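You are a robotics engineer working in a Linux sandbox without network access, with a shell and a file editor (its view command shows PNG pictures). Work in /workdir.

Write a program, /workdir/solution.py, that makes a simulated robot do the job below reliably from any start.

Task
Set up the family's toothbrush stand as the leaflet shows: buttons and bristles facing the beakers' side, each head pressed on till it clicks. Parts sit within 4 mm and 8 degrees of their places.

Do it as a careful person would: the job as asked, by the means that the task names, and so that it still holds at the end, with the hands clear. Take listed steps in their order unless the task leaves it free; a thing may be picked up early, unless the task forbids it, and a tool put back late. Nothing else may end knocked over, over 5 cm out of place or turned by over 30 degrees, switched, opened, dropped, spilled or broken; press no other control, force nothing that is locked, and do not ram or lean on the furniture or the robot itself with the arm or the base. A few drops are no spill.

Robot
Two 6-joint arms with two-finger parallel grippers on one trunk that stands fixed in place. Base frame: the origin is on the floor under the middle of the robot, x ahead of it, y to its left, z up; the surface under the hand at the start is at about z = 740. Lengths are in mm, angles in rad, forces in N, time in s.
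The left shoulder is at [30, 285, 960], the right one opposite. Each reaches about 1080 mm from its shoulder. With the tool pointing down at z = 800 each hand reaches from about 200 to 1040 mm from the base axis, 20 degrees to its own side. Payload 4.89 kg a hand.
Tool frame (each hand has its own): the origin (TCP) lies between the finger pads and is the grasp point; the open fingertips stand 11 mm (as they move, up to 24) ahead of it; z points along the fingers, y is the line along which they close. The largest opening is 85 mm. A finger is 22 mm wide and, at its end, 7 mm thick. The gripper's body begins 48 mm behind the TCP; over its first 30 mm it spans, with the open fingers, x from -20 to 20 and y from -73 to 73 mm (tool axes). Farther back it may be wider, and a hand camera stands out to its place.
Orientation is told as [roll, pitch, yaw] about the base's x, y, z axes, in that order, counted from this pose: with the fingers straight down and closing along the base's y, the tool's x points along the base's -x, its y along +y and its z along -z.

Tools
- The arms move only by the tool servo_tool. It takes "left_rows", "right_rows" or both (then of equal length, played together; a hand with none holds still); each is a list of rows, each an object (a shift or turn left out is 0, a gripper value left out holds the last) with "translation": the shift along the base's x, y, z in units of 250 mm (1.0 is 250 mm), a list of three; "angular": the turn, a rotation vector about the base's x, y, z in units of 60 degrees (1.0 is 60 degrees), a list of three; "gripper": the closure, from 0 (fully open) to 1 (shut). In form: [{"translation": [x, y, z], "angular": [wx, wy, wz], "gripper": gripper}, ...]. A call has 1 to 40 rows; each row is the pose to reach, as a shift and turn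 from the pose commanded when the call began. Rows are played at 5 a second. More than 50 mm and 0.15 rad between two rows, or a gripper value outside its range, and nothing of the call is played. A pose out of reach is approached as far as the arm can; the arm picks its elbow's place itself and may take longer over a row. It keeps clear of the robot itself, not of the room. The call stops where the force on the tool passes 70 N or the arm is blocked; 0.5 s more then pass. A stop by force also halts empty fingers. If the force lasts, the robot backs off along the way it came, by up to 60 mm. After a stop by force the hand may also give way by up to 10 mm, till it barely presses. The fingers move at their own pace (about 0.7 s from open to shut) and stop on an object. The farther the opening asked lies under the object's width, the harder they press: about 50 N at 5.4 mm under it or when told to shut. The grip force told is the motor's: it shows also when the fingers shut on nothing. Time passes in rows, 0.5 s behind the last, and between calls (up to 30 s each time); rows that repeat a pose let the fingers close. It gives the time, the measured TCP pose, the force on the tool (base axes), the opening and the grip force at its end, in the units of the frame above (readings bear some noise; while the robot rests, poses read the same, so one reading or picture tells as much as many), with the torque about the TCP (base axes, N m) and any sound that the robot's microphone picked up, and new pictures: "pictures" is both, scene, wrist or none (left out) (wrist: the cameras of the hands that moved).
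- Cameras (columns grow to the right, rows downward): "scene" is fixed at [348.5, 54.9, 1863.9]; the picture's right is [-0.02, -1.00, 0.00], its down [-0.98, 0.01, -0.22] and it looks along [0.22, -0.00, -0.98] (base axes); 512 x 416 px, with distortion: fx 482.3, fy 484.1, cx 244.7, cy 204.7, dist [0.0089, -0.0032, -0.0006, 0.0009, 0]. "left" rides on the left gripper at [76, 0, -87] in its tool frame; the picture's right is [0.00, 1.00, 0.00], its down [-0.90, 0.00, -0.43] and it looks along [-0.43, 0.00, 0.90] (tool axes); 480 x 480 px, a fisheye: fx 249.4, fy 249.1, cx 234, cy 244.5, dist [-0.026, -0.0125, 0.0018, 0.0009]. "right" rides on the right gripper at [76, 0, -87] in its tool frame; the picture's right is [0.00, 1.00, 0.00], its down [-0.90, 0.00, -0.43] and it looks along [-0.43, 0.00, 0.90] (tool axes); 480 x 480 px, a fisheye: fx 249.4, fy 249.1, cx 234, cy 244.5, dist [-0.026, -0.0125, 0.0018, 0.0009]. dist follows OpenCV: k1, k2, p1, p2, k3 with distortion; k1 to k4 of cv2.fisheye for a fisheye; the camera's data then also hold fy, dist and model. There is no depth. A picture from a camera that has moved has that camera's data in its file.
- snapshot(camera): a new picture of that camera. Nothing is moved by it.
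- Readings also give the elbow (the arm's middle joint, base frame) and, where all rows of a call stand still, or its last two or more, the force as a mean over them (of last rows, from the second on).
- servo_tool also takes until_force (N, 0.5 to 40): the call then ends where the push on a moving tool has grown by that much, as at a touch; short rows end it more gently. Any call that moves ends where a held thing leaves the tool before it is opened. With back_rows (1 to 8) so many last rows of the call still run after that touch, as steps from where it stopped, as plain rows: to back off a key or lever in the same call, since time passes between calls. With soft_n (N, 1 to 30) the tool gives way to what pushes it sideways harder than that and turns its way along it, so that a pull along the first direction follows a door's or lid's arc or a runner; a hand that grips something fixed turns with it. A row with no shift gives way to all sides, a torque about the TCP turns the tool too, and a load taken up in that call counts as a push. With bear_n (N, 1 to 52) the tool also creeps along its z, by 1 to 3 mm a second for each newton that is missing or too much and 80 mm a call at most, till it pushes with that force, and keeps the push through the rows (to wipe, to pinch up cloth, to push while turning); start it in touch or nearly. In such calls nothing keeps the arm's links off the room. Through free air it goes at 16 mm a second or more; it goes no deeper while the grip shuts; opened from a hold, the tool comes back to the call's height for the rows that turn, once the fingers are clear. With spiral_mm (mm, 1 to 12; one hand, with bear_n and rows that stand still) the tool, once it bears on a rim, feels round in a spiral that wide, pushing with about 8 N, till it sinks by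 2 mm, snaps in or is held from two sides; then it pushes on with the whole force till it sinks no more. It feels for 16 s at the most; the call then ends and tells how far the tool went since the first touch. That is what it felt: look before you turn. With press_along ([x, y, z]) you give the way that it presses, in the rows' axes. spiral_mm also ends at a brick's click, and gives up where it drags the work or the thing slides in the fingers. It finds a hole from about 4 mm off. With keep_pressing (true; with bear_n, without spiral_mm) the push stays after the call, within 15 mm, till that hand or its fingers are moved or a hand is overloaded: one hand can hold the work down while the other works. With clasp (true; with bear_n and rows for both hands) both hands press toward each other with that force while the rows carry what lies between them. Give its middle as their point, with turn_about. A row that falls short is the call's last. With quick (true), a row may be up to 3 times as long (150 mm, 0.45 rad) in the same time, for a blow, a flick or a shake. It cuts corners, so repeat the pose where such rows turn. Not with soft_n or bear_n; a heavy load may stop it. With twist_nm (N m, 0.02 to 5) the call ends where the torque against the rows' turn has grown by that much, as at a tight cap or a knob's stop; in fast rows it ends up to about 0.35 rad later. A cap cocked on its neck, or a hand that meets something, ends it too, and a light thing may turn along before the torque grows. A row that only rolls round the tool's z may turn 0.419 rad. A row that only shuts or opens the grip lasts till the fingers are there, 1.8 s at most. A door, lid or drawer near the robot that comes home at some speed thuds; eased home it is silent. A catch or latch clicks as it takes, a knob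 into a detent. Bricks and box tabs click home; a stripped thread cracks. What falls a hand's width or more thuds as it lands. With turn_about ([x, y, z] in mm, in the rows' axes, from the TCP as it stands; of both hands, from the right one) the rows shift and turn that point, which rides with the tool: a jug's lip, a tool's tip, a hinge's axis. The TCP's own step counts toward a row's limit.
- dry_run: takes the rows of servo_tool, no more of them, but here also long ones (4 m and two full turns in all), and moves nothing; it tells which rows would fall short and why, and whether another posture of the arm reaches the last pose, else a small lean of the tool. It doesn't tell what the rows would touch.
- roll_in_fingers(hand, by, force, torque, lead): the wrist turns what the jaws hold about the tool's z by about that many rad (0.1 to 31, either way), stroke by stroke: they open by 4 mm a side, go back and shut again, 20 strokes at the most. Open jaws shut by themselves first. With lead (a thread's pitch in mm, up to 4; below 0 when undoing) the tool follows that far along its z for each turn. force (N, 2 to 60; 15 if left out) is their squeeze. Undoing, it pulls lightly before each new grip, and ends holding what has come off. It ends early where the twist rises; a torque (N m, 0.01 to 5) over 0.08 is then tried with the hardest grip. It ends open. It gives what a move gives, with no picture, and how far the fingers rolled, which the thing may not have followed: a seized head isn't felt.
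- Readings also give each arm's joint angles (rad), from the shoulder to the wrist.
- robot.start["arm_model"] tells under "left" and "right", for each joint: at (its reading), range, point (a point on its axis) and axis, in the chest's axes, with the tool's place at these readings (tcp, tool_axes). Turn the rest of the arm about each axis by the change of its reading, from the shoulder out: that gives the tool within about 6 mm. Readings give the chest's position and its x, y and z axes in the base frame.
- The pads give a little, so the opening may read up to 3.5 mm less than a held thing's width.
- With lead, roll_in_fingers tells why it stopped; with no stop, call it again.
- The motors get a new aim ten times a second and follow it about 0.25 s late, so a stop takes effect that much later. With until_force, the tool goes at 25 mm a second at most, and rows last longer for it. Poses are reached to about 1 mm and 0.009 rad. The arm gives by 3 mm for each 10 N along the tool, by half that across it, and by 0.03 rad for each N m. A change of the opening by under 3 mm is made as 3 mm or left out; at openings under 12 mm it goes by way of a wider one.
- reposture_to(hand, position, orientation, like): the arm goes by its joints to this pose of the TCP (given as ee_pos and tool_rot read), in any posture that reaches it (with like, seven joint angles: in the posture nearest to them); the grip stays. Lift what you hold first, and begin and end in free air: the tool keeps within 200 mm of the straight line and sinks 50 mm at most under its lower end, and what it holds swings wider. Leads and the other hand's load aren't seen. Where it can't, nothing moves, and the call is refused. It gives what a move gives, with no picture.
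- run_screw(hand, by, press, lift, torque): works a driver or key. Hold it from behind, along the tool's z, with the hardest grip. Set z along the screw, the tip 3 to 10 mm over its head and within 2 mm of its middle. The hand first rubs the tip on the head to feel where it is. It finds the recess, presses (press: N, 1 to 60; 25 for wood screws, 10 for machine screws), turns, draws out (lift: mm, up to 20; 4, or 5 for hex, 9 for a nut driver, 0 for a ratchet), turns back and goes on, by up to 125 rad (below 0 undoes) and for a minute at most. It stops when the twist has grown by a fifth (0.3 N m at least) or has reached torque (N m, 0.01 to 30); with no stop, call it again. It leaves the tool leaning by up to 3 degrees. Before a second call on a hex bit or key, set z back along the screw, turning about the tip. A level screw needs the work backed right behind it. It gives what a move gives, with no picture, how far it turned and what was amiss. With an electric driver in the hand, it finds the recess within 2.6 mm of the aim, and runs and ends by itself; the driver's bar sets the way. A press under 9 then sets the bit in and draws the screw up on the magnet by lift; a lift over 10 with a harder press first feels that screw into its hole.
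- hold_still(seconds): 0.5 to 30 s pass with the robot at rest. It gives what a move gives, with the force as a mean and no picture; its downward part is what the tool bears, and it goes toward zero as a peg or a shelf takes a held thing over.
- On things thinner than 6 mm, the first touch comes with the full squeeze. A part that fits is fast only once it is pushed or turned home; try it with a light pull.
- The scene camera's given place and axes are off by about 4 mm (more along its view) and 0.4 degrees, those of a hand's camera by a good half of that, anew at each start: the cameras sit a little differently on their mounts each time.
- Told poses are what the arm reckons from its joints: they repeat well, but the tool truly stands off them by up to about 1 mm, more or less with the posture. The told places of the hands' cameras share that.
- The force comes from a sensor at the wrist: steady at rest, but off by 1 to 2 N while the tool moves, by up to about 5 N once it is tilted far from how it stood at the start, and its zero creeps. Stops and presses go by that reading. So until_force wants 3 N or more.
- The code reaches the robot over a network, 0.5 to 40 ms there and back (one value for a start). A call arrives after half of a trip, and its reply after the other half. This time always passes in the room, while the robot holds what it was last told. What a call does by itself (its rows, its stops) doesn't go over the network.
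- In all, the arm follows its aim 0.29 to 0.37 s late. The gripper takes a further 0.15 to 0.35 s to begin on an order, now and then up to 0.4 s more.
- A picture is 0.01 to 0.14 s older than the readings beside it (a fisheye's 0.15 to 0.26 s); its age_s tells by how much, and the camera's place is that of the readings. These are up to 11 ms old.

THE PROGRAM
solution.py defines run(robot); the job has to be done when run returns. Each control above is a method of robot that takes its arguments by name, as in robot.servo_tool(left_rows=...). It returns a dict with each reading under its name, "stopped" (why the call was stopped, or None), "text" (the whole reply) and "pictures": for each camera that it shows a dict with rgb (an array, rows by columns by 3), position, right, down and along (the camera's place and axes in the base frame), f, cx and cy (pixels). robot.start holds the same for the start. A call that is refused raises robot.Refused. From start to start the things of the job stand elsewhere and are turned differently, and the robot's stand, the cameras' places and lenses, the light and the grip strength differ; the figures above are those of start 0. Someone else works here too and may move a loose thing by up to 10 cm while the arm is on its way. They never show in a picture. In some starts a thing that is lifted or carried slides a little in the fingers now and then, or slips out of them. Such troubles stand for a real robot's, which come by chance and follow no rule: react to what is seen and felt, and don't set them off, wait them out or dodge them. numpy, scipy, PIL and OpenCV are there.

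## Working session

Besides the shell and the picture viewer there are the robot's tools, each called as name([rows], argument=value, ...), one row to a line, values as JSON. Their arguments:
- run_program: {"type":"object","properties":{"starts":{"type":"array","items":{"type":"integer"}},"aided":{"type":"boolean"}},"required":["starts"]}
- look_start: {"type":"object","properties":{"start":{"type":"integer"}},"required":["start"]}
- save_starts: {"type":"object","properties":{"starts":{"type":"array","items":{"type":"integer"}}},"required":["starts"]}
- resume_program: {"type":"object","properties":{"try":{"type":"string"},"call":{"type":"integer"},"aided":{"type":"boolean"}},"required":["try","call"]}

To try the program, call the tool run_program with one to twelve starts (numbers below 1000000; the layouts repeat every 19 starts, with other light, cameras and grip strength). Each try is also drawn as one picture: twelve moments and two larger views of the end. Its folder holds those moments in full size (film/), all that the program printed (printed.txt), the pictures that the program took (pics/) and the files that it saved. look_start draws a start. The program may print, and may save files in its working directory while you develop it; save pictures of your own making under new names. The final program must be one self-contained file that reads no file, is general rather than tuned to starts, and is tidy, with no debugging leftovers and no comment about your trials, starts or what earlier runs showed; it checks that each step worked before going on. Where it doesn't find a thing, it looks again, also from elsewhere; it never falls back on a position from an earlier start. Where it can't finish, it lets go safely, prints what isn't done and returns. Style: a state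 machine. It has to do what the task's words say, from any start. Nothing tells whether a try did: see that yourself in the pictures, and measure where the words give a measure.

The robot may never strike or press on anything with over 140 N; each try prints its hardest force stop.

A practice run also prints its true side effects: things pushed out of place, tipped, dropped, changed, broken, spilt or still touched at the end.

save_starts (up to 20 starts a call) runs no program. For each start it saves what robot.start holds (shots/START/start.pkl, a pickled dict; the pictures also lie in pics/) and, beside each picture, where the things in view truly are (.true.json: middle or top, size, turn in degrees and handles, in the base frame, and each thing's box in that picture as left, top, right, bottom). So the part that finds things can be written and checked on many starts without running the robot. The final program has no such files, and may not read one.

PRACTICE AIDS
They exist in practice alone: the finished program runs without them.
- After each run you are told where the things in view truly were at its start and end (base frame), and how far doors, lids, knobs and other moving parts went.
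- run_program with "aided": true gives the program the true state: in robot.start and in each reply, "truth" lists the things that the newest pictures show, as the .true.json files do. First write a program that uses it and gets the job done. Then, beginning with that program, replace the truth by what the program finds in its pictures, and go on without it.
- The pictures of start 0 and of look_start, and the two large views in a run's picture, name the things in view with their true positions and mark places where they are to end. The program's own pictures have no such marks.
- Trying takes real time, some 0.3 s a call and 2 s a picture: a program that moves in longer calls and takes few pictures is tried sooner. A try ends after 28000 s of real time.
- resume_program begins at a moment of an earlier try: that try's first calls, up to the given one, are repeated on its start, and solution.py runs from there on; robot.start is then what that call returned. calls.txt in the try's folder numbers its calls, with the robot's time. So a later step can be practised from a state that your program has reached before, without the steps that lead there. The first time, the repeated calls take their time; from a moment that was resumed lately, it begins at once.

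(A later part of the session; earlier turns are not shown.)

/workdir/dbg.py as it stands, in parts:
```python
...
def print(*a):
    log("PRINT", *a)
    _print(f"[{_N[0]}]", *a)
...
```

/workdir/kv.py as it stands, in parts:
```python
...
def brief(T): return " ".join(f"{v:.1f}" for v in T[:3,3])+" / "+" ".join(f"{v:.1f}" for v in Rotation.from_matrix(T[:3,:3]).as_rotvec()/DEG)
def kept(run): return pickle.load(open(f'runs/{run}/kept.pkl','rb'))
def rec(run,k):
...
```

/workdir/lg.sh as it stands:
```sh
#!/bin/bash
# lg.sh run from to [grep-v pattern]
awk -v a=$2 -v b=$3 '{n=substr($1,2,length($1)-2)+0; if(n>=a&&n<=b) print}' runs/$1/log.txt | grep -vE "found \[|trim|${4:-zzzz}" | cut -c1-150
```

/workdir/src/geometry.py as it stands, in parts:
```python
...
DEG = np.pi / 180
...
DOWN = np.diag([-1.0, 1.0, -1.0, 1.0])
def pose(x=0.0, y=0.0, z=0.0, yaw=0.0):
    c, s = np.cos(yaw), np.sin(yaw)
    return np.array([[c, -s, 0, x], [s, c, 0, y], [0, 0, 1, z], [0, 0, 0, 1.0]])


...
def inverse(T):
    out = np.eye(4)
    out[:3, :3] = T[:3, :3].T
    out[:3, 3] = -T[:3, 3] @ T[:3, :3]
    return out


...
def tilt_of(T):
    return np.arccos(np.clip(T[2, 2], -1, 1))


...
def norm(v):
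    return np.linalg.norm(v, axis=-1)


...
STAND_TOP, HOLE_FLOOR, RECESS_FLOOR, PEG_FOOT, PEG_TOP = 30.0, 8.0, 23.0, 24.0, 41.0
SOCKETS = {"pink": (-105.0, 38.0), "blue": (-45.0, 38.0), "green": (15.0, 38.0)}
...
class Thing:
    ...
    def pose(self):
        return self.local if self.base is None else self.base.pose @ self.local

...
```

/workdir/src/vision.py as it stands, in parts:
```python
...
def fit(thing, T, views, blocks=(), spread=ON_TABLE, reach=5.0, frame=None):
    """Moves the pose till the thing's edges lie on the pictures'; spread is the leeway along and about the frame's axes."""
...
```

```bash
cd /workdir && ./lg.sh 014_start5 0 335 "refit (stand|rack)" | sed -n '1,400p' | awk 'NR>=1' | grep -v "^\[\(1[0-5][0-9]\)\]" | head -190
```

```text
[12] calibrated left 0.96 [767.2  66.3] [ 0.9 -0.8  0.9]
[15] calibrated right 0.92 [767.   66.2] [ 1.1  0.9 -3.1]
[15] == pink handle left 90 1.0 0
[19]   refit pink handle 0.5 0.3 -0.0 / -0.0 0.0 -1.6 0.57 0.84 0.99 220
[22] grip 27.3 43.9 [-0.2 -0.2  0.2]
[22]   refit pink handle -0.0 0.8 0.0 / -0.6 -0.1 0.1 0.57 0.77 0.99 251
[24]   refit pink handle -0.9 0.0 1.0 / -0.1 -0.3 0.0 0.65 0.71 0.99 252
[24]   miss 0.6 -0.3 63.8 / 0.0 -0.2 0.0
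[26]   refit pink handle -0.8 0.0 0.9 / -0.1 -0.2 0.1 0.62 0.64 0.98 252
[26]   miss 0.8 -0.7 27.0 / -0.0 -0.2 0.1
[28]   refit pink handle -0.8 0.0 0.9 / -0.1 -0.2 0.1 0.61 0.65 0.98 252
[28]   miss 0.8 -0.7 27.1 / -0.0 -0.2 0.1
[30]   refit pink handle -0.8 0.0 0.9 / -0.1 -0.1 0.1 0.60 0.64 0.97 248
[30]   miss -0.0 0.7 26.9 / 0.1 0.1 -0.2
[32]   insert [0 0] -0.1 of 22.0 [-0.5 -0.3 -0.4]
[33]   refit pink handle 1.8 -0.1 -4.1 / 0.1 -0.2 -0.0 0.52 0.64 0.84 169
[33]   settle -0.1 [0.1 0.  0. ]
[35]   refit pink handle 0.2 0.0 -0.6 / -1.0 0.3 0.5 0.57 0.61 0.92 172
[35]   verify -0.0 -0.0 0.0 / -0.0 0.0 0.0 (array([0.7]), array([0.8])) 
[35] == blue handle left 90 4.3 20
[38]   refit blue handle 0.5 0.3 -0.0 / -0.0 -0.0 -1.1 0.66 0.79 0.99 236
[41] grip 27.3 44.2 [-0.7  0.   0.5]
[41]   refit blue handle -0.4 0.8 0.0 / -0.6 0.0 0.2 0.52 0.72 0.98 249
[43]   refit blue handle 0.0 0.1 0.1 / -0.1 -6.1 0.1 0.43 0.60 0.80 217
[43]   miss -0.2 10.6 64.5 / 6.2 -0.0 0.1
[45]   refit blue handle -0.4 -0.0 0.2 / -0.1 4.0 0.0 0.50 0.58 0.79 218
[45]   miss 0.7 0.3 26.5 / 0.0 0.0 -0.2
[47]   insert [0 0] 21.5 of 22.0 [-0.1 -0.3 -0.4]
[49]   refit blue handle 0.1 -0.0 -0.3 / -0.1 3.6 -0.0 0.52 0.55 0.83 227
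[49]   miss -0.5 0.2 64.3 / 0.1 0.0 -0.2
[51]   refit blue handle -0.4 -0.0 0.2 / -0.1 3.9 0.0 0.50 0.60 0.78 216
[51]   miss 0.2 -7.3 27.0 / -3.8 -0.0 -0.1
[53]   refit blue handle -0.6 0.0 0.6 / -0.0 1.9 0.0 0.55 0.54 0.82 228
[53]   miss 0.1 -0.2 27.0 / -0.0 0.1 0.2
[55]   insert [0 0] 21.3 of 22.0 [-0.2 -0.2 -0.2]
[57]   refit blue handle 0.3 0.1 0.3 / 0.0 -4.4 0.0 0.49 0.61 0.80 217
[57]   miss -0.3 7.8 64.0 / 4.3 0.1 0.2
[59]   refit blue handle 0.4 -0.1 0.2 / -0.0 4.1 0.0 0.49 0.65 0.81 217
[59]   miss 0.5 -6.9 26.0 / -4.3 -0.2 -0.1
[61]   refit blue handle 1.9 -0.1 1.3 / 0.0 2.0 -0.1 0.59 0.64 0.93 238
[61]   miss -0.3 0.3 29.2 / -0.0 0.0 -0.1
[63]   insert [0 0] 18.6 of 22.0 [ 0.  -0.4  0. ]
[66]   insert [1.1 0.6] 18.6 of 22.0 [-0.1 -0.2 -0.5]
[69]   insert [0.  1.3] 18.7 of 22.0 [ 0.  -0.3  0.1]
[72]   insert [-1.1  0.6] 18.5 of 22.0 [ 0.1 -0.4 -0.5]
[73]   push [729.7  22.7 885.3] [-1.  -0.5  7.4] 
[75]   refit blue handle 1.9 -0.0 1.4 / -0.0 0.3 -0.1 0.58 0.64 0.88 202
[75]   settle 18.5 [-0.1 -0.   0. ]
[76]   refit blue handle 2.9 -0.0 0.9 / 0.0 -2.8 -0.0 0.52 0.68 0.85 204
[76]   miss -0.9 8.8 58.3 / 2.8 0.1 -0.1
[78]   refit blue handle 3.4 -0.1 16.8 / -0.1 0.8 0.0 0.57 0.60 0.78 153
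[78]   miss 0.4 -0.8 34.8 / -0.0 -0.2 -0.1
[80]   insert [0 0] 5.3 of 22.0 [ 0.2  0.1 -0.1]
[81]   push [733.3  24.3 885.8] [-0.8  0.4  6.2] 
[82]   push [733.4  24.3 885.8] [-1.3  0.7 10.3] 
[84]   refit blue handle 4.2 -0.2 17.4 / -0.0 5.2 0.0 0.58 0.55 0.77 127
[84]   settle 5.3 [ 0.  -0.1  0. ]
[85]   refit blue handle 3.3 -0.1 16.9 / -0.1 0.9 -0.0 0.64 0.62 0.79 155
[85]   miss 0.6 -0.6 70.9 / -0.0 -0.2 -0.1
[87]   refit blue handle 2.8 -0.1 17.5 / -0.1 0.6 0.0 0.58 0.57 0.73 143
[87]   miss 0.2 -0.3 35.0 / 0.2 0.1 0.2
[89]   insert [0 0] 4.9 of 22.0 [ 0.4 -0.3 -0.5]
[90]   push [733.1  23.5 885.6] [-1.  -0.3  7.6] 
[92]   refit blue handle 4.0 -0.2 17.3 / -0.0 5.3 0.1 0.57 0.53 0.76 126
[92]   settle 4.8 [0.2 0.  0. ]
[94]   refit blue handle 0.6 1.0 -0.9 / -0.3 -1.1 -11.4 0.25 0.30 0.44 78
[94]   verify 0.0 -0.0 0.0 / -0.0 -0.0 0.0 (array([0.7]), array([0.8])) 
[94] == green handle left 270 4.4 20
[98]   refit green handle -0.8 -0.7 0.0 / 0.0 -0.0 -4.5 0.41 0.73 0.95 164
[161]   insert [0 0] 30.1 of 29.0 [0.3 0.5 1.5]
[163]   refit green ring -0.0 0.0 -0.0 / -0.0 -0.4 -0.0 0.79 0.81 1.00 21
[163]   refit green handle 0.2 0.0 -0.0 / 0.0 -0.1 0.2 0.81 0.81 0.94 103
[163]   miss -0.8 0.4 71.3 / -0.2 -0.0 -0.3
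[165]   refit green ring -0.0 0.0 -0.0 / 0.0 -0.1 0.0 0.78 0.78 0.90 19
[165]   refit green handle 0.1 -0.1 -0.0 / 0.1 0.0 0.2 0.78 0.77 0.92 114
[165]   miss 0.2 -0.1 33.9 / 0.2 -0.2 0.2
[167]   insert [0 0] 30.4 of 29.0 [0.  0.6 0.1]
[170]   insert [1.1 0.6] 30.3 of 29.0 [0.6 0.8 1.3]
[173]   insert [0.  1.3] 30.1 of 29.0 [0.  0.9 1.2]
[176]   insert [-1.1  0.6] 1.7 of 29.0 [-0.1  0.7  1.6]
[177]   refit green ring 0.2 -0.0 0.1 / -0.0 0.8 0.0 0.55 0.74 0.92 12
[177]   settle 1.7 [0.7 0.3 0. ]
[179]   refit green ring -0.9 0.2 -0.7 / -0.3 -0.1 0.5 0.34 0.83 0.88 22
[179]   verify -0.9 0.2 -0.7 / -0.3 -0.1 0.5 (array([0.7]), array([0.9])) 
[179] == head on the pink handle right 90 1.0 0
[182]   refit head -0.3 0.3 -0.0 / 0.0 0.0 -2.6 0.60 0.73 0.91 106
[185] grip 13.2 33.5 [-0.5  0.7  0.6]
[185]   refit head 0.2 0.5 0.0 / 0.1 -0.1 0.1 0.50 0.68 0.82 74
[187]   refit head -0.1 -0.0 0.8 / -0.0 -0.4 -0.0 0.58 0.72 0.85 75
[187]   refit pink handle 0.1 0.2 0.0 / -1.0 0.1 -0.0 0.76 0.92 1.00 79
[187]   miss -0.5 -2.9 63.0 / 1.6 -0.1 -0.1
[189]   refit head -0.1 -0.0 -0.0 / -0.0 0.1 0.0 0.69 0.68 0.83 74
[189]   refit pink handle -0.1 -0.1 -0.0 / 0.1 0.1 0.0 0.75 0.75 0.89 97
[189]   miss 0.4 -0.1 24.6 / 0.1 -0.2 -0.1
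[191]   insert [0 0] 13.1 of 20.0 [-0.3  0.8  1.1]
[192]   push [717.8 -34.8 970.5] [0.4 0.8 5.9] 
[193]   push [717.4 -34.2 967. ] [0.5 1.  7. ] 
[194]   push [717.7 -34.7 964.2] [0.  0.6 9.1] 
[197]   refit pink handle -0.0 -0.0 -0.0 / 0.0 0.1 -0.0 0.86 0.87 0.99 84
[197]   refit head -0.4 -3.1 -0.0 / 0.2 0.0 -0.3 0.36 0.67 0.92 102
[200]   click from [-0.1  0.4 -0.8]
[201]   push [720.  -34.5 985.8] [0.1 1.  7.5] 
[202]   push [720.  -34.6 985.2] [-0.2  1.  13.2] 
[203]   push [719.8 -34.1 984. ] [-0.3  1.4 18.6] 
[204]   push [720.4 -34.1 983.6] [-0.6  1.8 23.7] 
[205]   push [720.5 -33.8 978.9] [-0.1  0.8 23.3] heard: snap
[209]   refit head 0.1 -2.1 -1.4 / 0.2 0.2 1.2 0.40 0.64 0.89 84
[209]   verify -0.0 -0.0 -0.0 / -0.0 0.0 0.0 (array([0.3]), array([1.])) heard: snap
[209] == head on the blue handle right 90 0.8 0
[212]   weak tube 0.24 0.39 0.87 73
[212]   refit head -0.1 0.3 -0.0 / 0.0 0.0 0.2 0.69 0.71 0.91 103
[215] grip 13.2 27.2 [-0.2  0.9  0.4]
[215]   refit head 0.2 -0.1 0.0 / -0.0 -0.1 -0.1 0.59 0.64 0.84 78
[217]   refit head 0.0 -0.0 -0.1 / -0.0 -0.9 -0.0 0.59 0.63 0.81 75
[217]   refit blue handle 0.0 0.2 0.0 / -0.9 -0.3 -0.0 0.46 0.51 0.81 63
[217]   miss 0.5 -3.4 61.7 / 0.9 0.5 0.3
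[219]   refit head 0.1 -0.0 -0.3 / -0.0 -0.9 -0.0 0.56 0.60 0.78 72
[219]   refit blue handle -0.0 0.1 -0.0 / -0.5 -0.1 -0.0 0.32 0.35 0.52 56
[219]   miss -0.6 0.5 25.0 / 0.2 0.2 0.2
[221]   insert [0 0] -3.3 of 20.0 [0.  0.4 0.8]
[223]   refit blue handle 0.0 0.2 -0.0 / -0.6 -0.2 0.0 0.32 0.37 0.56 60
[223]   refit head -0.5 -1.8 -0.0 / 0.1 0.0 -2.9 0.35 0.43 0.70 68
[228]   refit blue handle 0.0 0.0 -0.0 / -0.3 -0.1 -0.0 0.33 0.33 0.54 58
[228]   refit head -0.8 -1.8 -0.0 / 0.1 -0.0 -3.1 0.42 0.43 0.65 64
[233]   refit blue handle 0.1 0.1 -0.0 / -0.5 -0.2 0.0 0.36 0.35 0.57 62
[233]   refit head -0.6 -1.0 -0.0 / 0.0 -0.0 -5.0 0.38 0.46 0.68 67
[238] PRINT Click: the head on the blue handle doesn't click
[248] gone head
[248] gone blue handle
[248] sought head False
[248] sought blue handle [[-0.19, 0.0, -0.98, 728.64], [-0.98, -0.0, 0.19, 6.75], [0.0, 1.0, 0.0, 752.0]]
[248] sought blue ring False
[257] sought head False
[257] sought blue ring False
[266] sought head False
[266] sought blue ring False
[275] sought head False
[275] sought blue ring False
[284] sought head False
[284] sought blue ring False
[284] == head on the green handle right 90 0.5 0
[288]   refit head -0.3 0.1 -0.0 / 0.0 0.0 0.5 0.70 0.77 0.93 105
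[291] grip 13.2 27.8 [-0.2  0.2  0. ]
[291]   refit head 0.4 -0.7 0.0 / -0.1 -0.1 -0.1 0.39 0.62 0.83 72
[293]   refit head -0.1 -0.1 8.0 / -0.1 3.3 0.0 0.43 0.60 0.85 72
[293]   refit green handle -0.2 0.2 0.0 / -0.7 0.0 -0.0 0.69 0.75 0.92 72
[293]   miss 0.8 -7.3 69.3 / -3.1 -0.3 -0.2
[295]   refit head -0.1 0.0 0.0 / -0.0 -0.0 -0.0 0.57 0.56 0.77 66
[295]   refit green handle -0.1 -0.2 -0.0 / 0.5 0.4 -0.3 0.50 0.61 0.89 130
[295]   miss 0.3 -0.6 27.9 / -0.1 0.2 -0.2
[297]   insert [0 0] 27.8 of 20.0 [-0.3  0.3  2.4]
[299]   refit head -0.1 0.0 0.7 / -0.0 0.4 -0.0 0.63 0.62 0.76 66
[299]   refit green handle -0.1 0.0 -0.0 / -0.2 -0.0 -0.0 0.64 0.66 0.84 86
[299]   miss 0.1 -0.9 56.8 / 0.2 0.1 0.2
[301]   refit head -0.2 0.0 -0.2 / 0.0 -0.4 -0.0 0.60 0.63 0.80 68
[301]   refit green handle -0.2 -0.2 -0.0 / 0.5 0.4 -0.4 0.52 0.59 0.75 110
[301]   miss 0.3 -0.5 27.9 / -0.0 0.1 0.2
[303]   insert [0 0] 27.9 of 20.0 [0.4 1.  1. ]
[305]   refit head -0.1 0.0 3.1 / 0.1 1.8 -0.0 0.50 0.63 0.83 72
[305]   refit green handle -0.0 -0.1 -0.0 / 0.4 0.2 -0.2 0.62 0.65 0.82 84
[305]   miss -0.9 -0.6 59.8 / -2.0 -0.1 0.4
[307]   refit head 0.3 0.1 3.1 / 0.2 1.1 -0.0 0.40 0.62 0.74 60
[307]   refit green handle -0.1 -0.1 -0.0 / 0.2 0.1 -0.3 0.54 0.56 0.87 127
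[307]   miss -0.0 -0.9 33.2 / -1.2 0.1 -0.1
[309]   insert [0 0] 26.7 of 20.0 [-0.7  0.8  0.6]
[312]   insert [1.1 0.6] -2.0 of 20.0 [-0.5  1.   0. ]
[313] TEXT heard: thud
[314]   refit green handle -0.4 0.1 -0.0 / -0.2 0.2 -0.3 0.47 0.46 0.83 116
[314]   refit head 2.5 -1.0 -0.0 / 0.0 0.1 0.5 0.07 0.10 0.14 14
[319]   refit green handle 0.1 0.1 0.0 / -0.5 -0.1 0.1 0.57 0.60 0.86 93
[319]   refit head 1.4 1.1 0.0 / -0.1 0.1 0.4 0.12 0.08 0.12 11
[324]   refit green handle 0.1 0.1 -0.0 / -0.4 -0.0 0.1 0.59 0.59 0.86 121
[324]   refit head 0.3 -1.4 -0.0 / 0.1 0.1 1.1 0.15 0.20 0.29 29
[329] PRINT Click: the head on the green handle doesn't click
```

```bash
cd /workdir && for s in 2 3 4 5 6 7; do echo "start $s"; awk '/== hood/{f=1} /== purple/{f=0} f' runs/014_start$s/log.txt | grep -vE "found \[|trim|refit stand" | cut -c1-110 | head -14; done
```

```text
start 2
[428] == hood right 0 0.2 0
[431]   refit hood 0.3 0.4 -0.0 / 0.0 -0.0 -0.2 0.53 0.66 0.86 376
[434] grip 40.0 20.5 [0.1 0.4 1. ]
[434]   refit hood -0.1 -0.1 -0.0 / -0.1 -0.3 0.0 0.49 0.54 0.77 227
[436]   refit hood 1.1 -0.0 -2.8 / 0.1 1.5 -0.1 0.46 0.63 0.85 312
[436]   miss 0.2 -0.4 77.7 / -0.0 1.0 -0.1
[438]   refit hood -0.0 0.0 -1.4 / -0.0 -2.1 -0.3 0.57 0.66 0.82 300
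[438]   miss 2.4 -0.3 10.6 / -0.0 -2.1 -0.5
[440]   refit hood 0.3 0.0 -0.6 / -0.0 0.1 -0.0 0.62 0.63 0.82 301
[440]   miss -0.1 -0.0 12.3 / 0.0 0.0 0.0
[442]   insert [0 0] 5.8 of 7.0 [1.5 0.1 1. ]
[444]   refit hood 0.2 -0.0 -1.4 / -0.1 0.5 0.1 0.47 0.57 0.81 295
[444]   miss -0.7 -0.1 47.6 / 0.0 0.5 0.2
[446]   refit hood 0.4 0.1 -0.5 / -0.2 0.4 0.1 0.63 0.70 0.89 321
start 3
[404] == hood right 0 0.0 0
[406]   weak tube 0.21 1.0 0.87 124
[407]   refit hood -0.5 -0.6 -0.0 / -0.0 -0.0 -0.0 0.45 0.72 0.84 367
[410] grip 40.1 16.6 [ 0.3 -0.4  0. ]
[410]   refit hood -0.3 -0.6 0.0 / 0.0 -0.4 -0.3 0.42 0.56 0.79 266
[412]   refit hood 1.9 -0.2 -1.5 / -0.4 -0.5 0.4 0.54 0.57 0.73 242
[412]   miss -0.3 -0.5 80.0 / -0.0 0.5 0.1
[414]   refit hood 1.0 -0.1 -0.6 / -0.0 -0.2 0.2 0.51 0.63 0.79 260
[414]   miss -1.6 -0.3 11.1 / -0.2 0.3 0.3
[416]   refit hood 1.7 -0.2 -2.1 / -0.3 -1.3 0.5 0.63 0.58 0.78 264
[416]   miss 0.1 0.3 12.0 / 0.2 0.0 -0.2
[418]   insert [0 0] 5.9 of 7.0 [ 0.4 -0.7  0.4]
[420]   refit hood 1.1 -0.3 -1.8 / -0.3 -1.3 0.3 0.51 0.57 0.72 250
[420]   miss 0.0 0.4 48.9 / 0.2 0.1 -0.2
start 4
[722] == hood left 0 0.1 0
[725]   refit hood 1.1 -0.1 -0.0 / -0.0 -0.0 0.1 0.53 0.69 0.87 387
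[728] grip 40.0 17.0 [-1.4  2.3  0.6]
[728]   refit hood -0.2 0.6 -0.0 / 0.1 -0.5 0.2 0.36 0.50 0.69 234
[730]   refit hood 2.8 0.1 -4.8 / 0.2 0.1 -1.2 0.41 0.52 0.69 258
[730]   miss -2.6 0.9 74.9 / 0.2 0.2 -1.4
[732]   refit hood 0.2 -0.3 -0.3 / 0.0 -0.0 -1.0 0.39 0.51 0.66 249
[732]   miss 0.1 0.3 12.4 / -0.1 -0.1 -0.8
[734]   insert [0 0] 1.3 of 7.0 [-1.2  1.7  1.6]
[735]   refit hood 0.1 -0.1 0.1 / 0.1 -0.6 -0.1 0.59 0.58 0.80 266
[735]   settle 1.3 [ 0.  -0.1  0. ]
[737]   refit hood -2.3 -0.7 0.3 / -1.2 -3.7 0.6 0.45 0.62 0.81 326
[737]   verify 0.0 0.0 -0.0 / 0.0 -0.0 0.0 (array([0.6]), array([1.])) 
start 5
[408] == hood right 0 2.4 20
[412]   refit hood 0.1 0.9 -0.0 / 0.0 -0.0 -0.3 0.39 0.63 0.84 379
[415] grip 40.0 16.2 [0.3 1.2 0.8]
[415]   refit hood 0.3 0.4 -0.0 / -0.0 -0.1 0.2 0.52 0.61 0.84 272
[417]   refit hood -0.1 -0.1 0.1 / -0.0 0.0 0.0 0.63 0.62 0.87 281
[417]   miss 0.3 0.2 79.8 / 0.2 -0.2 0.0
[419]   refit hood -0.3 -0.1 0.1 / -0.1 0.1 0.2 0.54 0.57 0.80 259
[419]   miss -0.1 0.2 11.8 / 0.2 -0.2 0.0
[421]   insert [0 0] 6.4 of 7.0 [1.2 1.3 1. ]
[423]   refit hood -0.2 0.0 0.3 / -0.0 0.1 0.1 0.64 0.68 0.90 291
[423]   miss -0.0 0.3 49.1 / 0.1 -0.1 0.0
[425]   refit hood -0.3 -0.1 0.2 / -0.1 0.3 0.1 0.60 0.63 0.85 275
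[425]   miss 0.1 -0.2 11.6 / 0.1 -0.1 0.0
[427]   insert [0 0] 6.1 of 7.0 [1.1 1.6 1.3]
start 6
[570] == hood right 0 0.2 0
[573]   refit hood 1.0 0.5 0.0 / -0.0 -0.0 0.1 0.42 0.73 0.88 386
[576] grip 40.0 18.6 [-0.6  0.1  0.5]
[576]   refit hood -0.4 -0.2 -0.0 / -0.1 -0.2 0.0 0.48 0.58 0.77 263
[578]   refit hood 1.8 0.0 -1.4 / -0.2 -0.4 -0.0 0.45 0.58 0.75 250
[578]   miss 1.6 -0.4 78.3 / -0.3 -0.3 0.2
[580]   refit hood 0.5 -0.1 -0.8 / -0.2 -0.6 0.1 0.54 0.60 0.78 259
[580]   miss 0.7 0.4 12.1 / 0.1 -0.4 -0.3
[582]   insert [0 0] 4.6 of 7.0 [ 0.1 -0.2  0.8]
[584]   refit hood -0.0 -0.0 -0.2 / -0.2 0.1 -0.1 0.53 0.58 0.73 248
[584]   miss 0.2 -0.2 49.6 / -0.1 -0.1 0.1
[586]   refit hood 0.5 -0.1 -0.9 / -0.1 -0.4 0.1 0.59 0.62 0.80 268
[586]   miss 0.3 -0.0 11.8 / -0.1 -0.1 0.1
[588]   insert [0 0] 4.5 of 7.0 [-0.2 -0.2  0.9]
start 7
[554] == hood left 0 0.1 0
[558]   refit hood -0.8 -0.2 -0.0 / 0.0 -0.0 0.1 0.43 0.74 0.83 362
[561] grip 40.0 18.4 [-0.4 -0.3 -0.6]
[561]   refit hood -0.7 1.5 -0.0 / -0.2 -0.5 -0.0 0.31 0.44 0.60 183
[563]   refit hood 1.4 -0.2 -3.7 / -0.1 -0.7 -0.2 0.44 0.50 0.65 233
[563]   miss -0.2 -0.7 79.6 / -0.1 -0.1 0.1
[565]   refit hood 0.8 0.1 -0.8 / 0.0 0.4 -0.1 0.48 0.51 0.70 233
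[565]   miss -0.1 -0.3 12.5 / -0.1 -0.1 0.1
[567]   insert [0 0] -0.2 of 7.0 [ 0.1 -0.5  0.5]
[568]   refit hood 3.0 -0.5 -5.7 / -0.2 -1.5 0.5 0.45 0.63 0.81 246
[568]   settle -6.0 [ 0.  -1.7 -0. ]
[570]   refit hood 0.9 -0.5 -0.9 / -0.5 -0.9 -0.1 0.68 0.78 0.94 381
[570]   verify 0.0 0.0 -0.0 / 0.0 -0.0 -0.0 (array([0.3]), array([1.])) 
```

```bash
cd /workdir && awk '/== hood/{f=1} /== purple/{f=0} f' runs/014_start5/log.txt | grep -E "insert|settle|verify" | cut -c1-110; SZ=110 S=3 C=3 RAW=1 python kv.py 014_start5 412:hood 415:hood 419:hood
```

```text
[421]   insert [0 0] 6.4 of 7.0 [1.2 1.3 1. ]
[427]   insert [0 0] 6.1 of 7.0 [1.1 1.6 1.3]
[433]   insert [0 0] 6.2 of 7.0 [0.4 2.2 0.6]
[436]   insert [1.1 0.6] 6.7 of 7.0 [0.5 1.5 1.3]
[439]   insert [0.  1.3] 6.7 of 7.0 [1.  1.2 0.6]
[442]   insert [-1.1  0.6] 6.8 of 7.0 [0.1 1.5 1.6]
[445]   insert [-1.1 -0.6] 5.9 of 7.0 [0.4 2.  1.3]
[448]   insert [-0.  -1.3] 5.9 of 7.0 [1.2 2.2 1.1]
[451]   insert [ 1.1 -0.7] -0.0 of 7.0 [0.7 1.3 0.4]
[452]   settle -0.0 [ 0.1 -0.1  0. ]
[454]   verify 0.0 -0.0 -0.0 / -0.0 -0.0 -0.0 (array([0.4]), array([1.])) 
```

View /workdir/v/a.png

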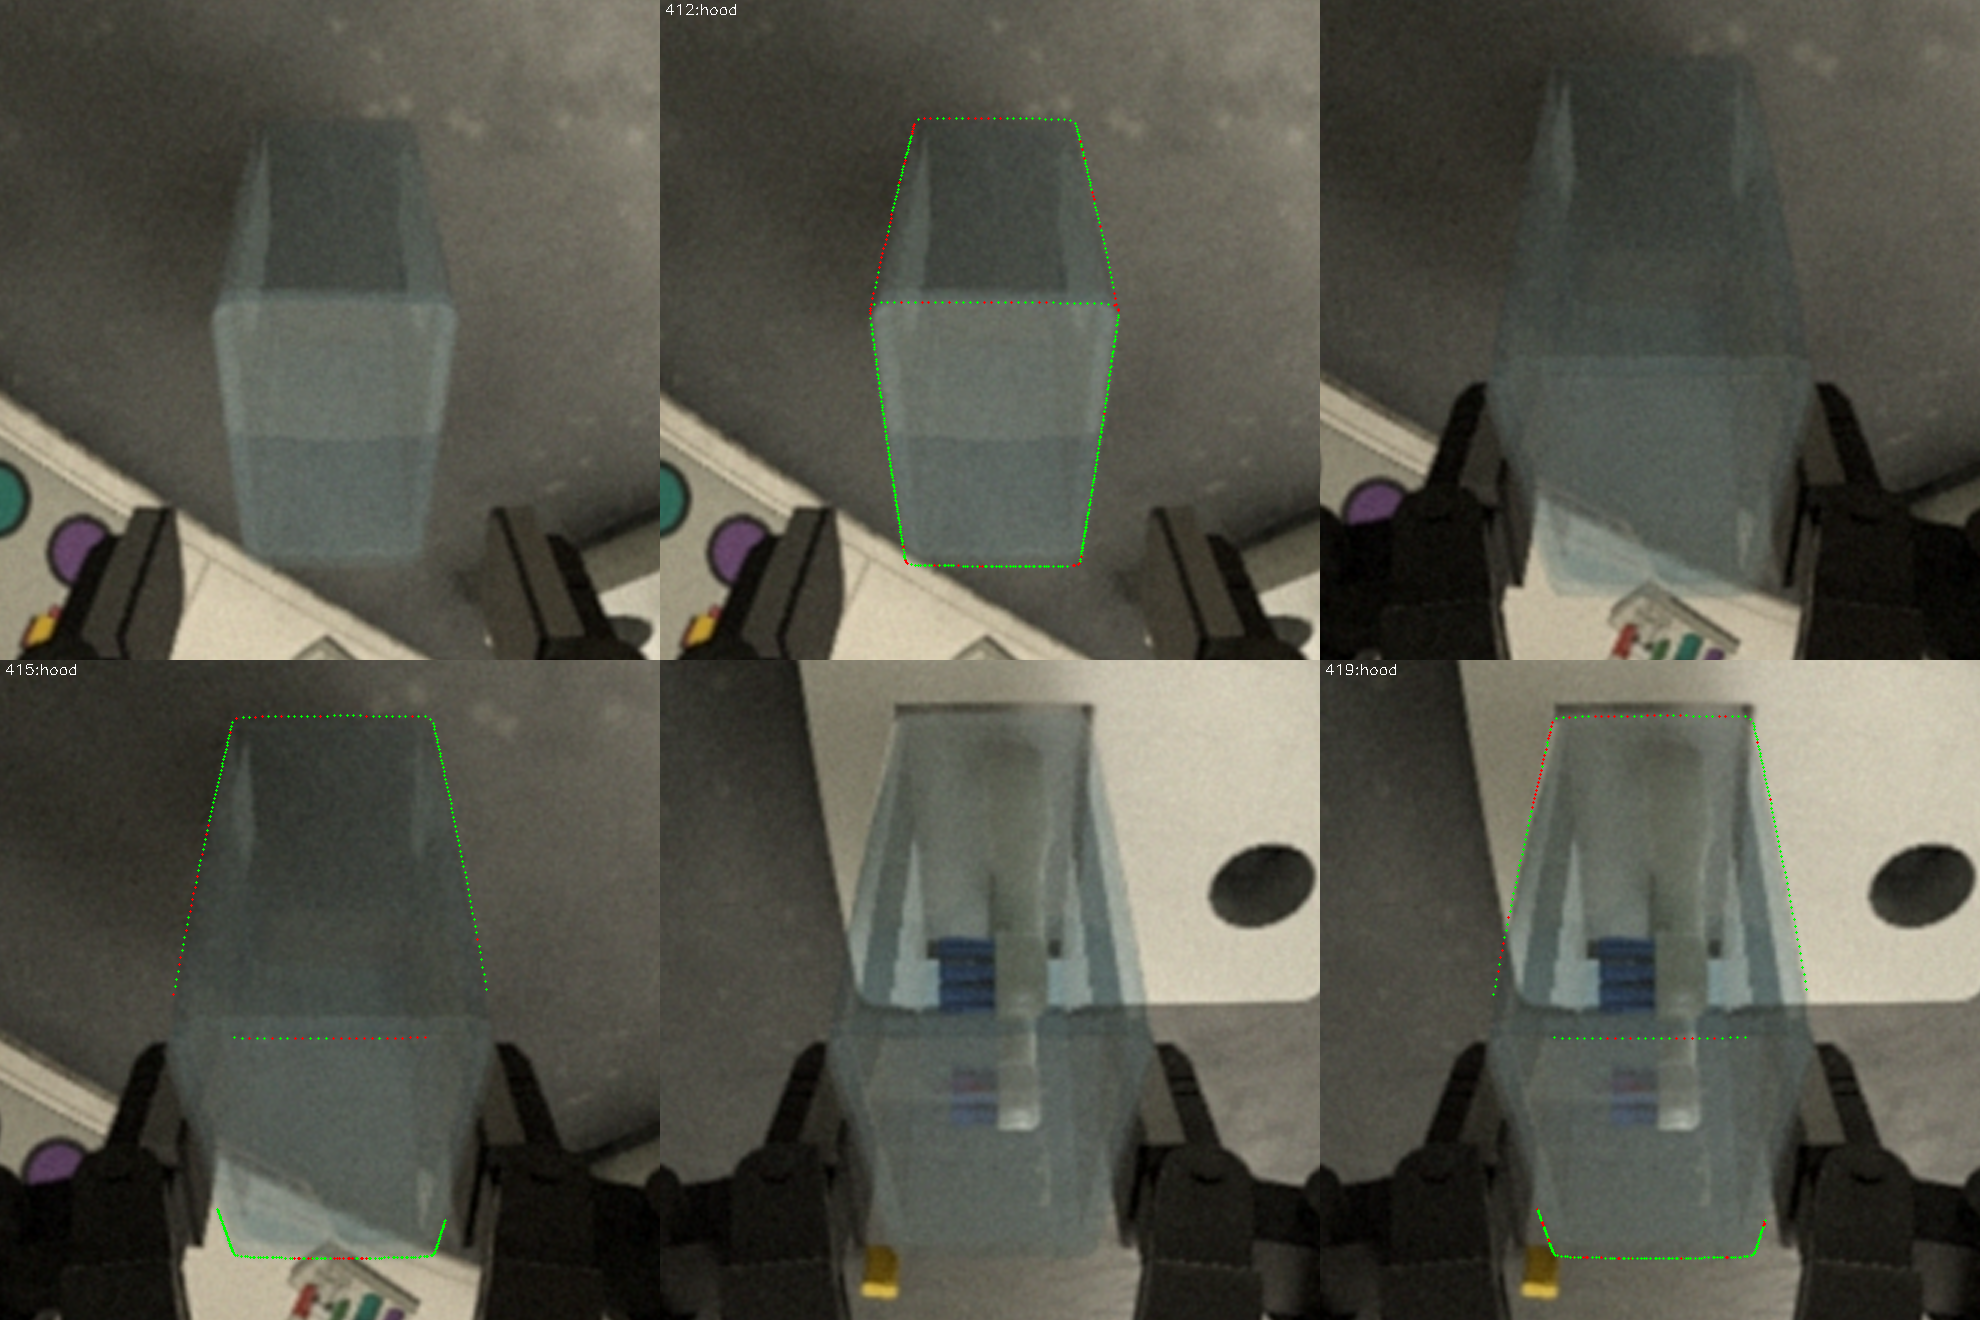

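```bash
cd /workdir && ./lg.sh 014_start9 213 253 "refit stand" | cut -c1-100; SZ=45 S=7 C=3 python kv.py 014_start9 215:head 217:head 219:head 232:head 234:head 238:head
```

```text
[213] grip 21.3 23.9 [ 1.1 -0.3  0.1]
[213]   refit cover 0.3 0.4 0.0 / 0.0 0.0 -0.3 0.56 0.94 1.00 37
[215]   refit cover -0.1 -0.0 -0.4 / -0.0 0.1 0.0 0.68 0.80 0.92 34
[215]   refit blue handle 0.2 0.2 0.0 / -0.7 -0.2 0.1 0.60 0.71 0.96 68
[215]   refit head 0.2 -0.5 0.0 / -0.1 0.0 -0.5 0.55 0.58 0.74 60
[215]   miss -0.4 2.8 66.5 / -0.9 -0.5 0.4
[217]   refit cover 0.0 -0.0 0.1 / 0.0 -0.1 -0.0 0.87 0.88 1.00 36
[217]   refit blue handle 0.2 -0.1 -0.0 / 0.1 -0.1 0.1 0.66 0.68 0.85 86
[217]   refit head -0.1 -2.5 -0.0 / 0.0 -0.0 0.9 0.55 0.72 0.82 54
[217]   miss -0.5 -2.4 28.9 / 0.1 0.1 -1.0
[219]   refit cover -0.0 -0.0 0.2 / -0.0 -0.0 -0.0 0.88 0.90 1.00 36
[219]   refit blue handle 0.2 -0.1 -0.0 / 0.3 -0.2 0.1 0.72 0.73 0.89 89
[219]   refit head -0.1 -0.5 -0.0 / 0.0 0.0 0.5 0.70 0.69 0.89 58
[219]   miss 0.4 -0.3 30.1 / 0.1 0.1 0.1
[221]   insert [0 0] -1.3 of 24.5 [ 0.6 -0.8  1.1]
[222]   refit cover 0.1 -0.0 0.1 / -0.0 -0.5 -0.0 0.75 0.85 1.00 35
[222]   settle -1.3 [0.1 0.  0. ]
[224]   refit cover 0.4 0.5 -0.1 / -2.5 -0.1 -0.3 0.60 0.83 1.00 99
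[224]   verify -0.0 -0.0 -0.0 / -0.0 0.0 -0.0 (array([0.8]), array([0.6])) 
[224] == cover on the green handle left 90 0.3 0
[227]   refit cover 0.1 0.4 -0.0 / 0.0 0.0 1.2 0.76 0.86 1.00 99
[230] grip 21.3 23.7 [ 1.  -0.4  0.3]
[230]   refit cover 0.1 0.1 0.0 / 0.0 -0.0 -0.2 0.87 0.86 0.97 38
[232]   refit cover 0.0 0.0 -0.3 / 0.0 -0.1 -0.0 0.75 0.88 0.97 38
[232]   refit green handle 0.0 0.1 -0.0 / -0.5 -0.1 -0.0 0.79 0.81 0.94 63
[232]   refit head -0.0 -1.7 -0.0 / -0.0 -0.1 -0.8 0.56 0.56 0.74 60
[232]   miss -0.5 0.8 66.2 / -0.6 -0.4 0.9
[234]   refit cover -0.0 0.0 0.1 / 0.0 0.0 0.0 0.88 0.88 0.95 37
[234]   refit green handle 0.2 -0.1 -0.0 / 0.3 -0.2 0.0 0.70 0.77 0.86 86
[234]   refit head -0.0 -1.6 -0.0 / -0.0 -0.0 -0.1 0.60 0.72 0.81 52
[234]   miss 0.3 -0.1 29.4 / -0.2 0.2 0.3
[236]   insert [0 0] 22.7 of 24.5 [ 0.8 -0.1  0.7]
[238]   refit cover -0.0 0.0 -0.0 / 0.0 0.0 0.0 0.88 0.89 0.97 38
[238]   refit green handle 0.2 0.1 -0.0 / -0.4 0.1 0.1 0.75 0.75 0.98 64
[238]   refit head -0.4 -0.6 0.0 / -0.1 -0.0 -0.6 0.48 0.50 0.72 58
[238]   miss 0.3 2.6 66.2 / -0.7 0.2 0.3
[240]   refit cover -0.0 0.0 0.0 / 0.0 -0.0 0.0 0.87 0.88 0.95 37
[240]   refit green handle -0.0 -0.1 -0.0 / 0.6 -0.2 -0.0 0.66 0.76 0.86 87
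[240]   refit head 0.1 -1.7 -0.0 / -0.1 0.0 0.4 0.61 0.67 0.86 56
[240]   miss -0.2 -0.0 29.0 / -0.1 -0.2 -0.1
[242]   insert [0 0] 22.2 of 24.5 [ 0.7 -0.3  0.7]
[244]   refit cover -0.0 0.0 0.0 / 0.0 0.0 -0.0 0.88 0.89 1.00 39
[244]   refit green handle -0.1 0.1 -0.0 / -0.2 0.0 -0.0 0.83 0.84 0.97 64
[244]   refit head 0.1 0.4 0.0 / -0.1 -0.0 -0.4 0.51 0.56 0.73 58
[244]   miss -0.1 2.9 66.4 / -0.0 -0.1 0.3
[246]   refit cover -0.0 0.0 0.1 / 0.0 -0.0 0.0 0.88 0.88 0.95 36
[246]   refit green handle -0.0 -0.2 -0.0 / 0.8 -0.2 0.0 0.62 0.77 0.87 87
[246]   refit head 0.4 -0.5 0.0 / -0.1 0.0 1.0 0.53 0.74 0.86 55
[246]   miss -0.0 -3.5 29.6 / 0.7 -0.3 -0.7
[248]   refit cover -0.0 0.0 -0.0 / 0.0 -0.1 0.0 0.88 0.89 0.97 37
[248]   refit green handle 0.1 -0.1 -0.0 / 0.3 -0.1 -0.0 0.66 0.73 0.85 85
[248]   refit head -0.1 -0.8 -0.0 / 0.0 -0.0 -0.5 0.66 0.73 0.87 54
[248]   miss -0.1 0.1 29.2 / 0.1 0.2 -0.3
[250]   insert [0 0] 22.3 of 24.5 [ 0.9 -0.2  1.1]
[253]   insert [1.1 0.6] -1.3 of 24.5 [ 0.5 -0.4  3.2]
```

View /workdir/v/a.png

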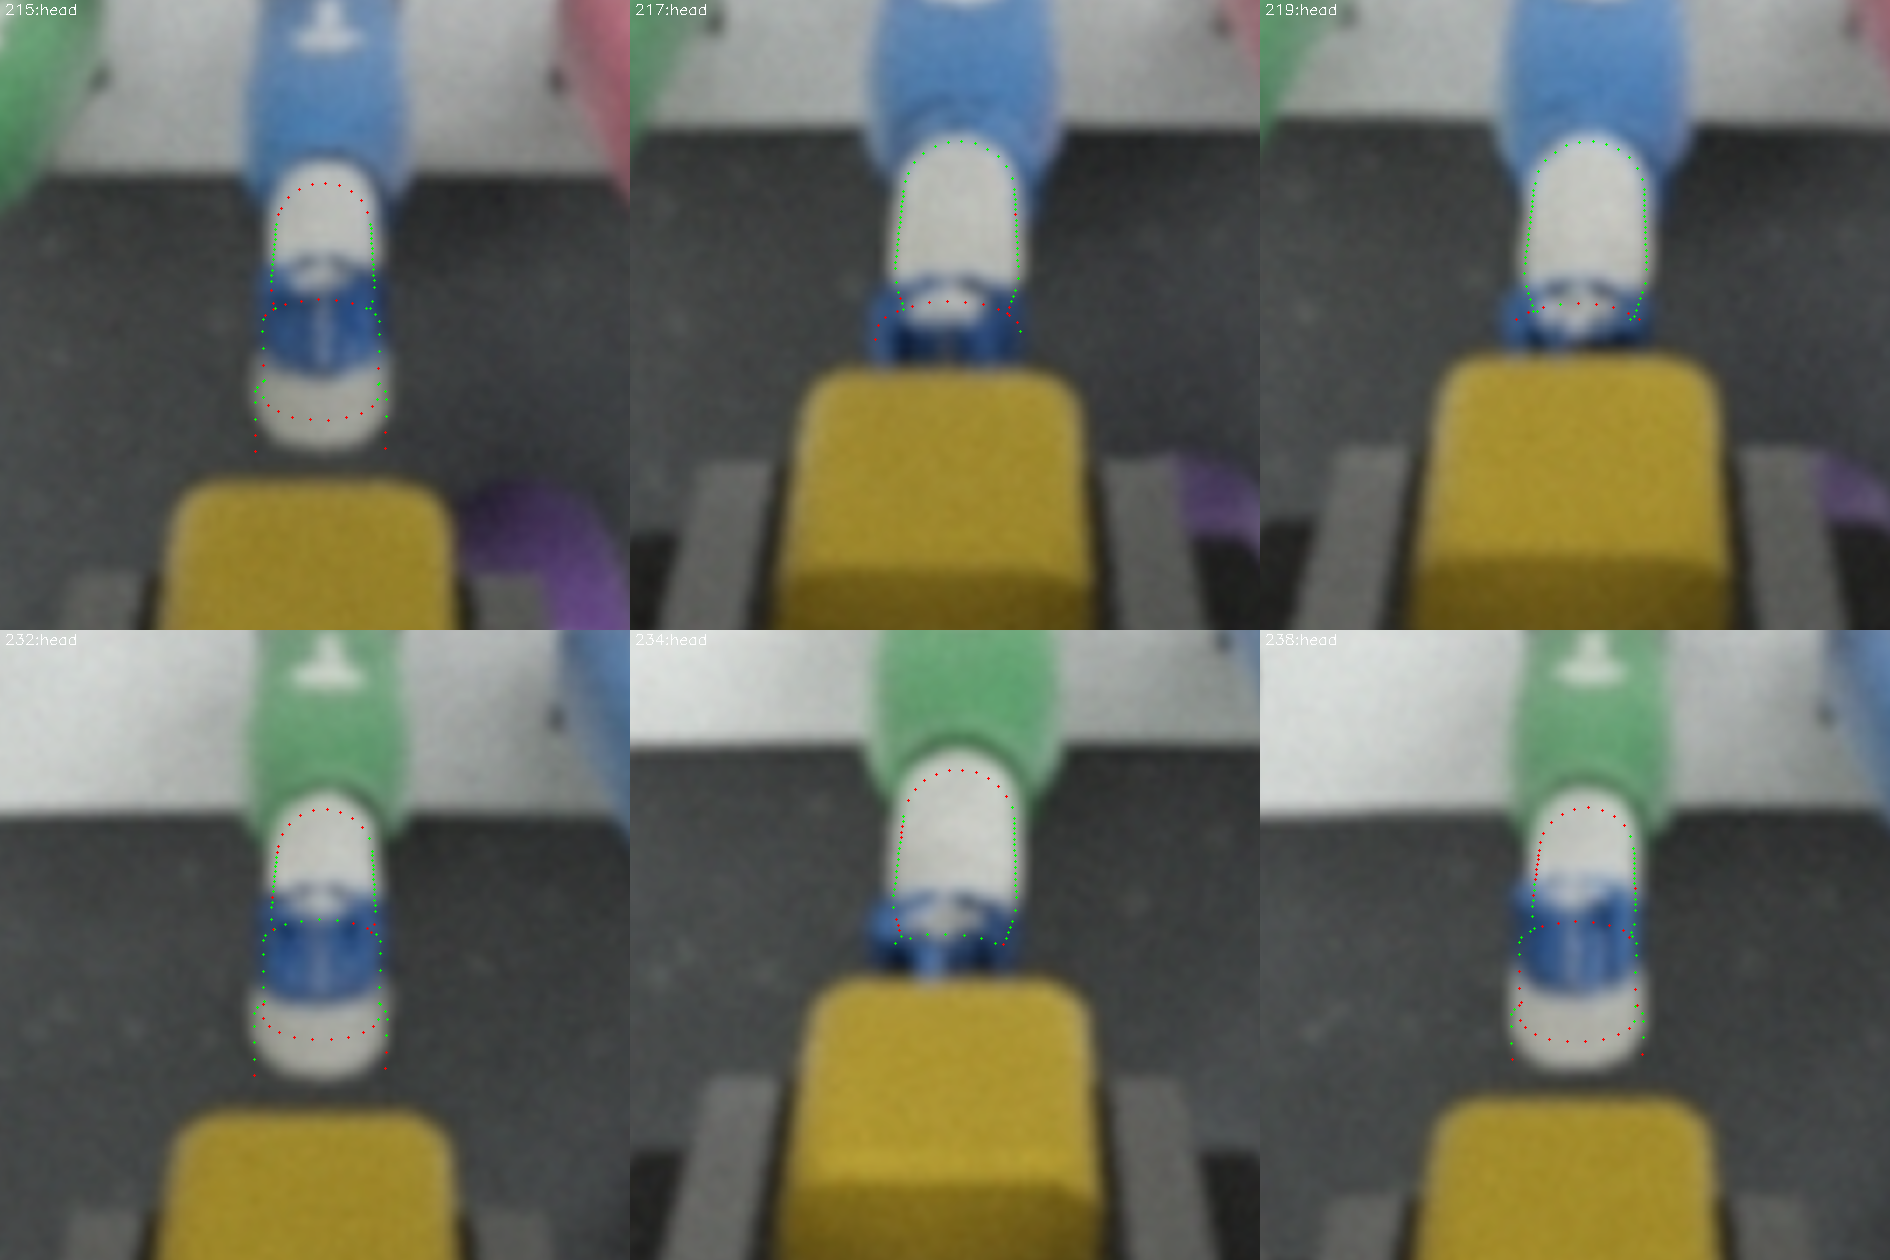

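```bash
cd /workdir && cat > a2.py <<'E'
from kv import *
import sys
def keep(*a):pass
for s in (2,3,6,9,7):
    run=f'014_start{s}';K=kept(run)
    for k in K:
        if k['own'] or not k['load'] or k['shape']!='HEAD' or k['load'][0]!='COVER': continue
        v,t,b=rec(run,k)
        st=[x for x in K if x['call']==k['call'] and x['shape']=='STAND'][0]['after']
        loc=inverse(st)@k['before']
        x,y=min(SOCKETS.values(),key=lambda p:abs(p[0]-loc[0,3]))
        N=st@pose(x,y,HOLE_FLOOR+139)
        hgt=(v.tool@k['load'][2])[2,3]-N[2,3]-44.5
        if hgt<50: continue
        b=[bb for bb in b if norm((bb[0]-N)[:2,3])>15]
        r0=fit(t,N,[v],b,np.full(6,1e-6),1.5)
        r=fit(t,N,[v],b,(1,1,1e-3,1e-5,1e-5,.03),3,N)
        print(s,k['call'],k['hand'],round(hgt),'tilt',round(tilt_of(v.tool@DOWN)/DEG),'view',np.round((v.eye-N[:3,3])@N[:3,:2]),brief(inverse(N)@r.pose),f'{r0.closeness:.2f} {r.closeness:.2f}')
E
python a2.py
```

```text
2 201 left 67 tilt 10 view [94. -5.] -0.2 0.0 -0.0 / 0.0 0.0 0.3 0.61 0.66
2 216 left 66 tilt 0 view [ -1. -82.] -0.4 -1.0 -0.0 / 0.0 -0.0 -0.2 0.48 0.74
2 225 left 66 tilt 1 view [ -2. -83.] -0.4 -0.8 -0.0 / 0.0 -0.0 -0.1 0.51 0.71
2 234 left 66 tilt 1 view [ -2. -82.] -0.4 -0.4 -0.0 / 0.0 -0.0 -0.5 0.54 0.67
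2 249 left 63 tilt 0 view [ -1. -81.] -0.0 -0.7 -0.0 / 0.0 -0.0 -1.0 0.65 0.72
3 208 left 66 tilt 0 view [  0. -79.] -0.0 0.1 -0.0 / 0.0 -0.0 -0.3 0.71 0.72
3 223 left 66 tilt 0 view [ -1. -76.] -0.4 -0.0 -0.0 / 0.0 0.0 -0.5 0.65 0.77
3 238 left 66 tilt 1 view [  1. -74.] 0.2 -0.1 -0.0 / 0.0 0.0 -1.1 0.68 0.69
6 472 left 67 tilt 1 view [ -1. -75.] 0.1 -0.4 -0.0 / 0.0 -0.0 0.0 0.61 0.67
6 487 left 67 tilt 0 view [75. -3.] 0.2 -0.7 0.0 / 0.0 -0.0 -0.7 0.42 0.60
6 504 left 67 tilt 0 view [ -6. -78.] -1.2 -0.7 -0.0 / 0.0 -0.0 -0.3 0.40 0.66
9 200 left 67 tilt 0 view [ -3. -76.] 0.3 0.1 -0.0 / 0.0 -0.0 -0.3 0.67 0.68
9 215 left 67 tilt 1 view [ -0. -75.] 0.5 -0.1 -0.0 / 0.0 0.0 0.3 0.61 0.67
9 232 left 66 tilt 1 view [ -1. -72.] 0.3 -0.1 -0.0 / 0.0 -0.0 -0.6 0.72 0.75
9 238 left 66 tilt 1 view [ -5. -72.] 0.1 -0.5 -0.0 / 0.0 -0.0 -0.6 0.59 0.65
9 244 left 67 tilt 2 view [ -4. -68.] 0.2 -0.5 -0.0 / 0.0 0.0 -0.3 0.59 0.64
7 457 left 66 tilt 0 view [ 2. 71.] 0.9 -0.5 0.0 / 0.0 0.0 0.2 0.32 0.61
7 472 left 66 tilt 0 view [ -2. -84.] -1.6 -0.2 -0.0 / 0.0 -0.0 -0.7 0.29 0.64
7 487 left 67 tilt 0 view [73. -5.] -0.3 -0.6 0.0 / 0.0 -0.0 0.1 0.43 0.44
```

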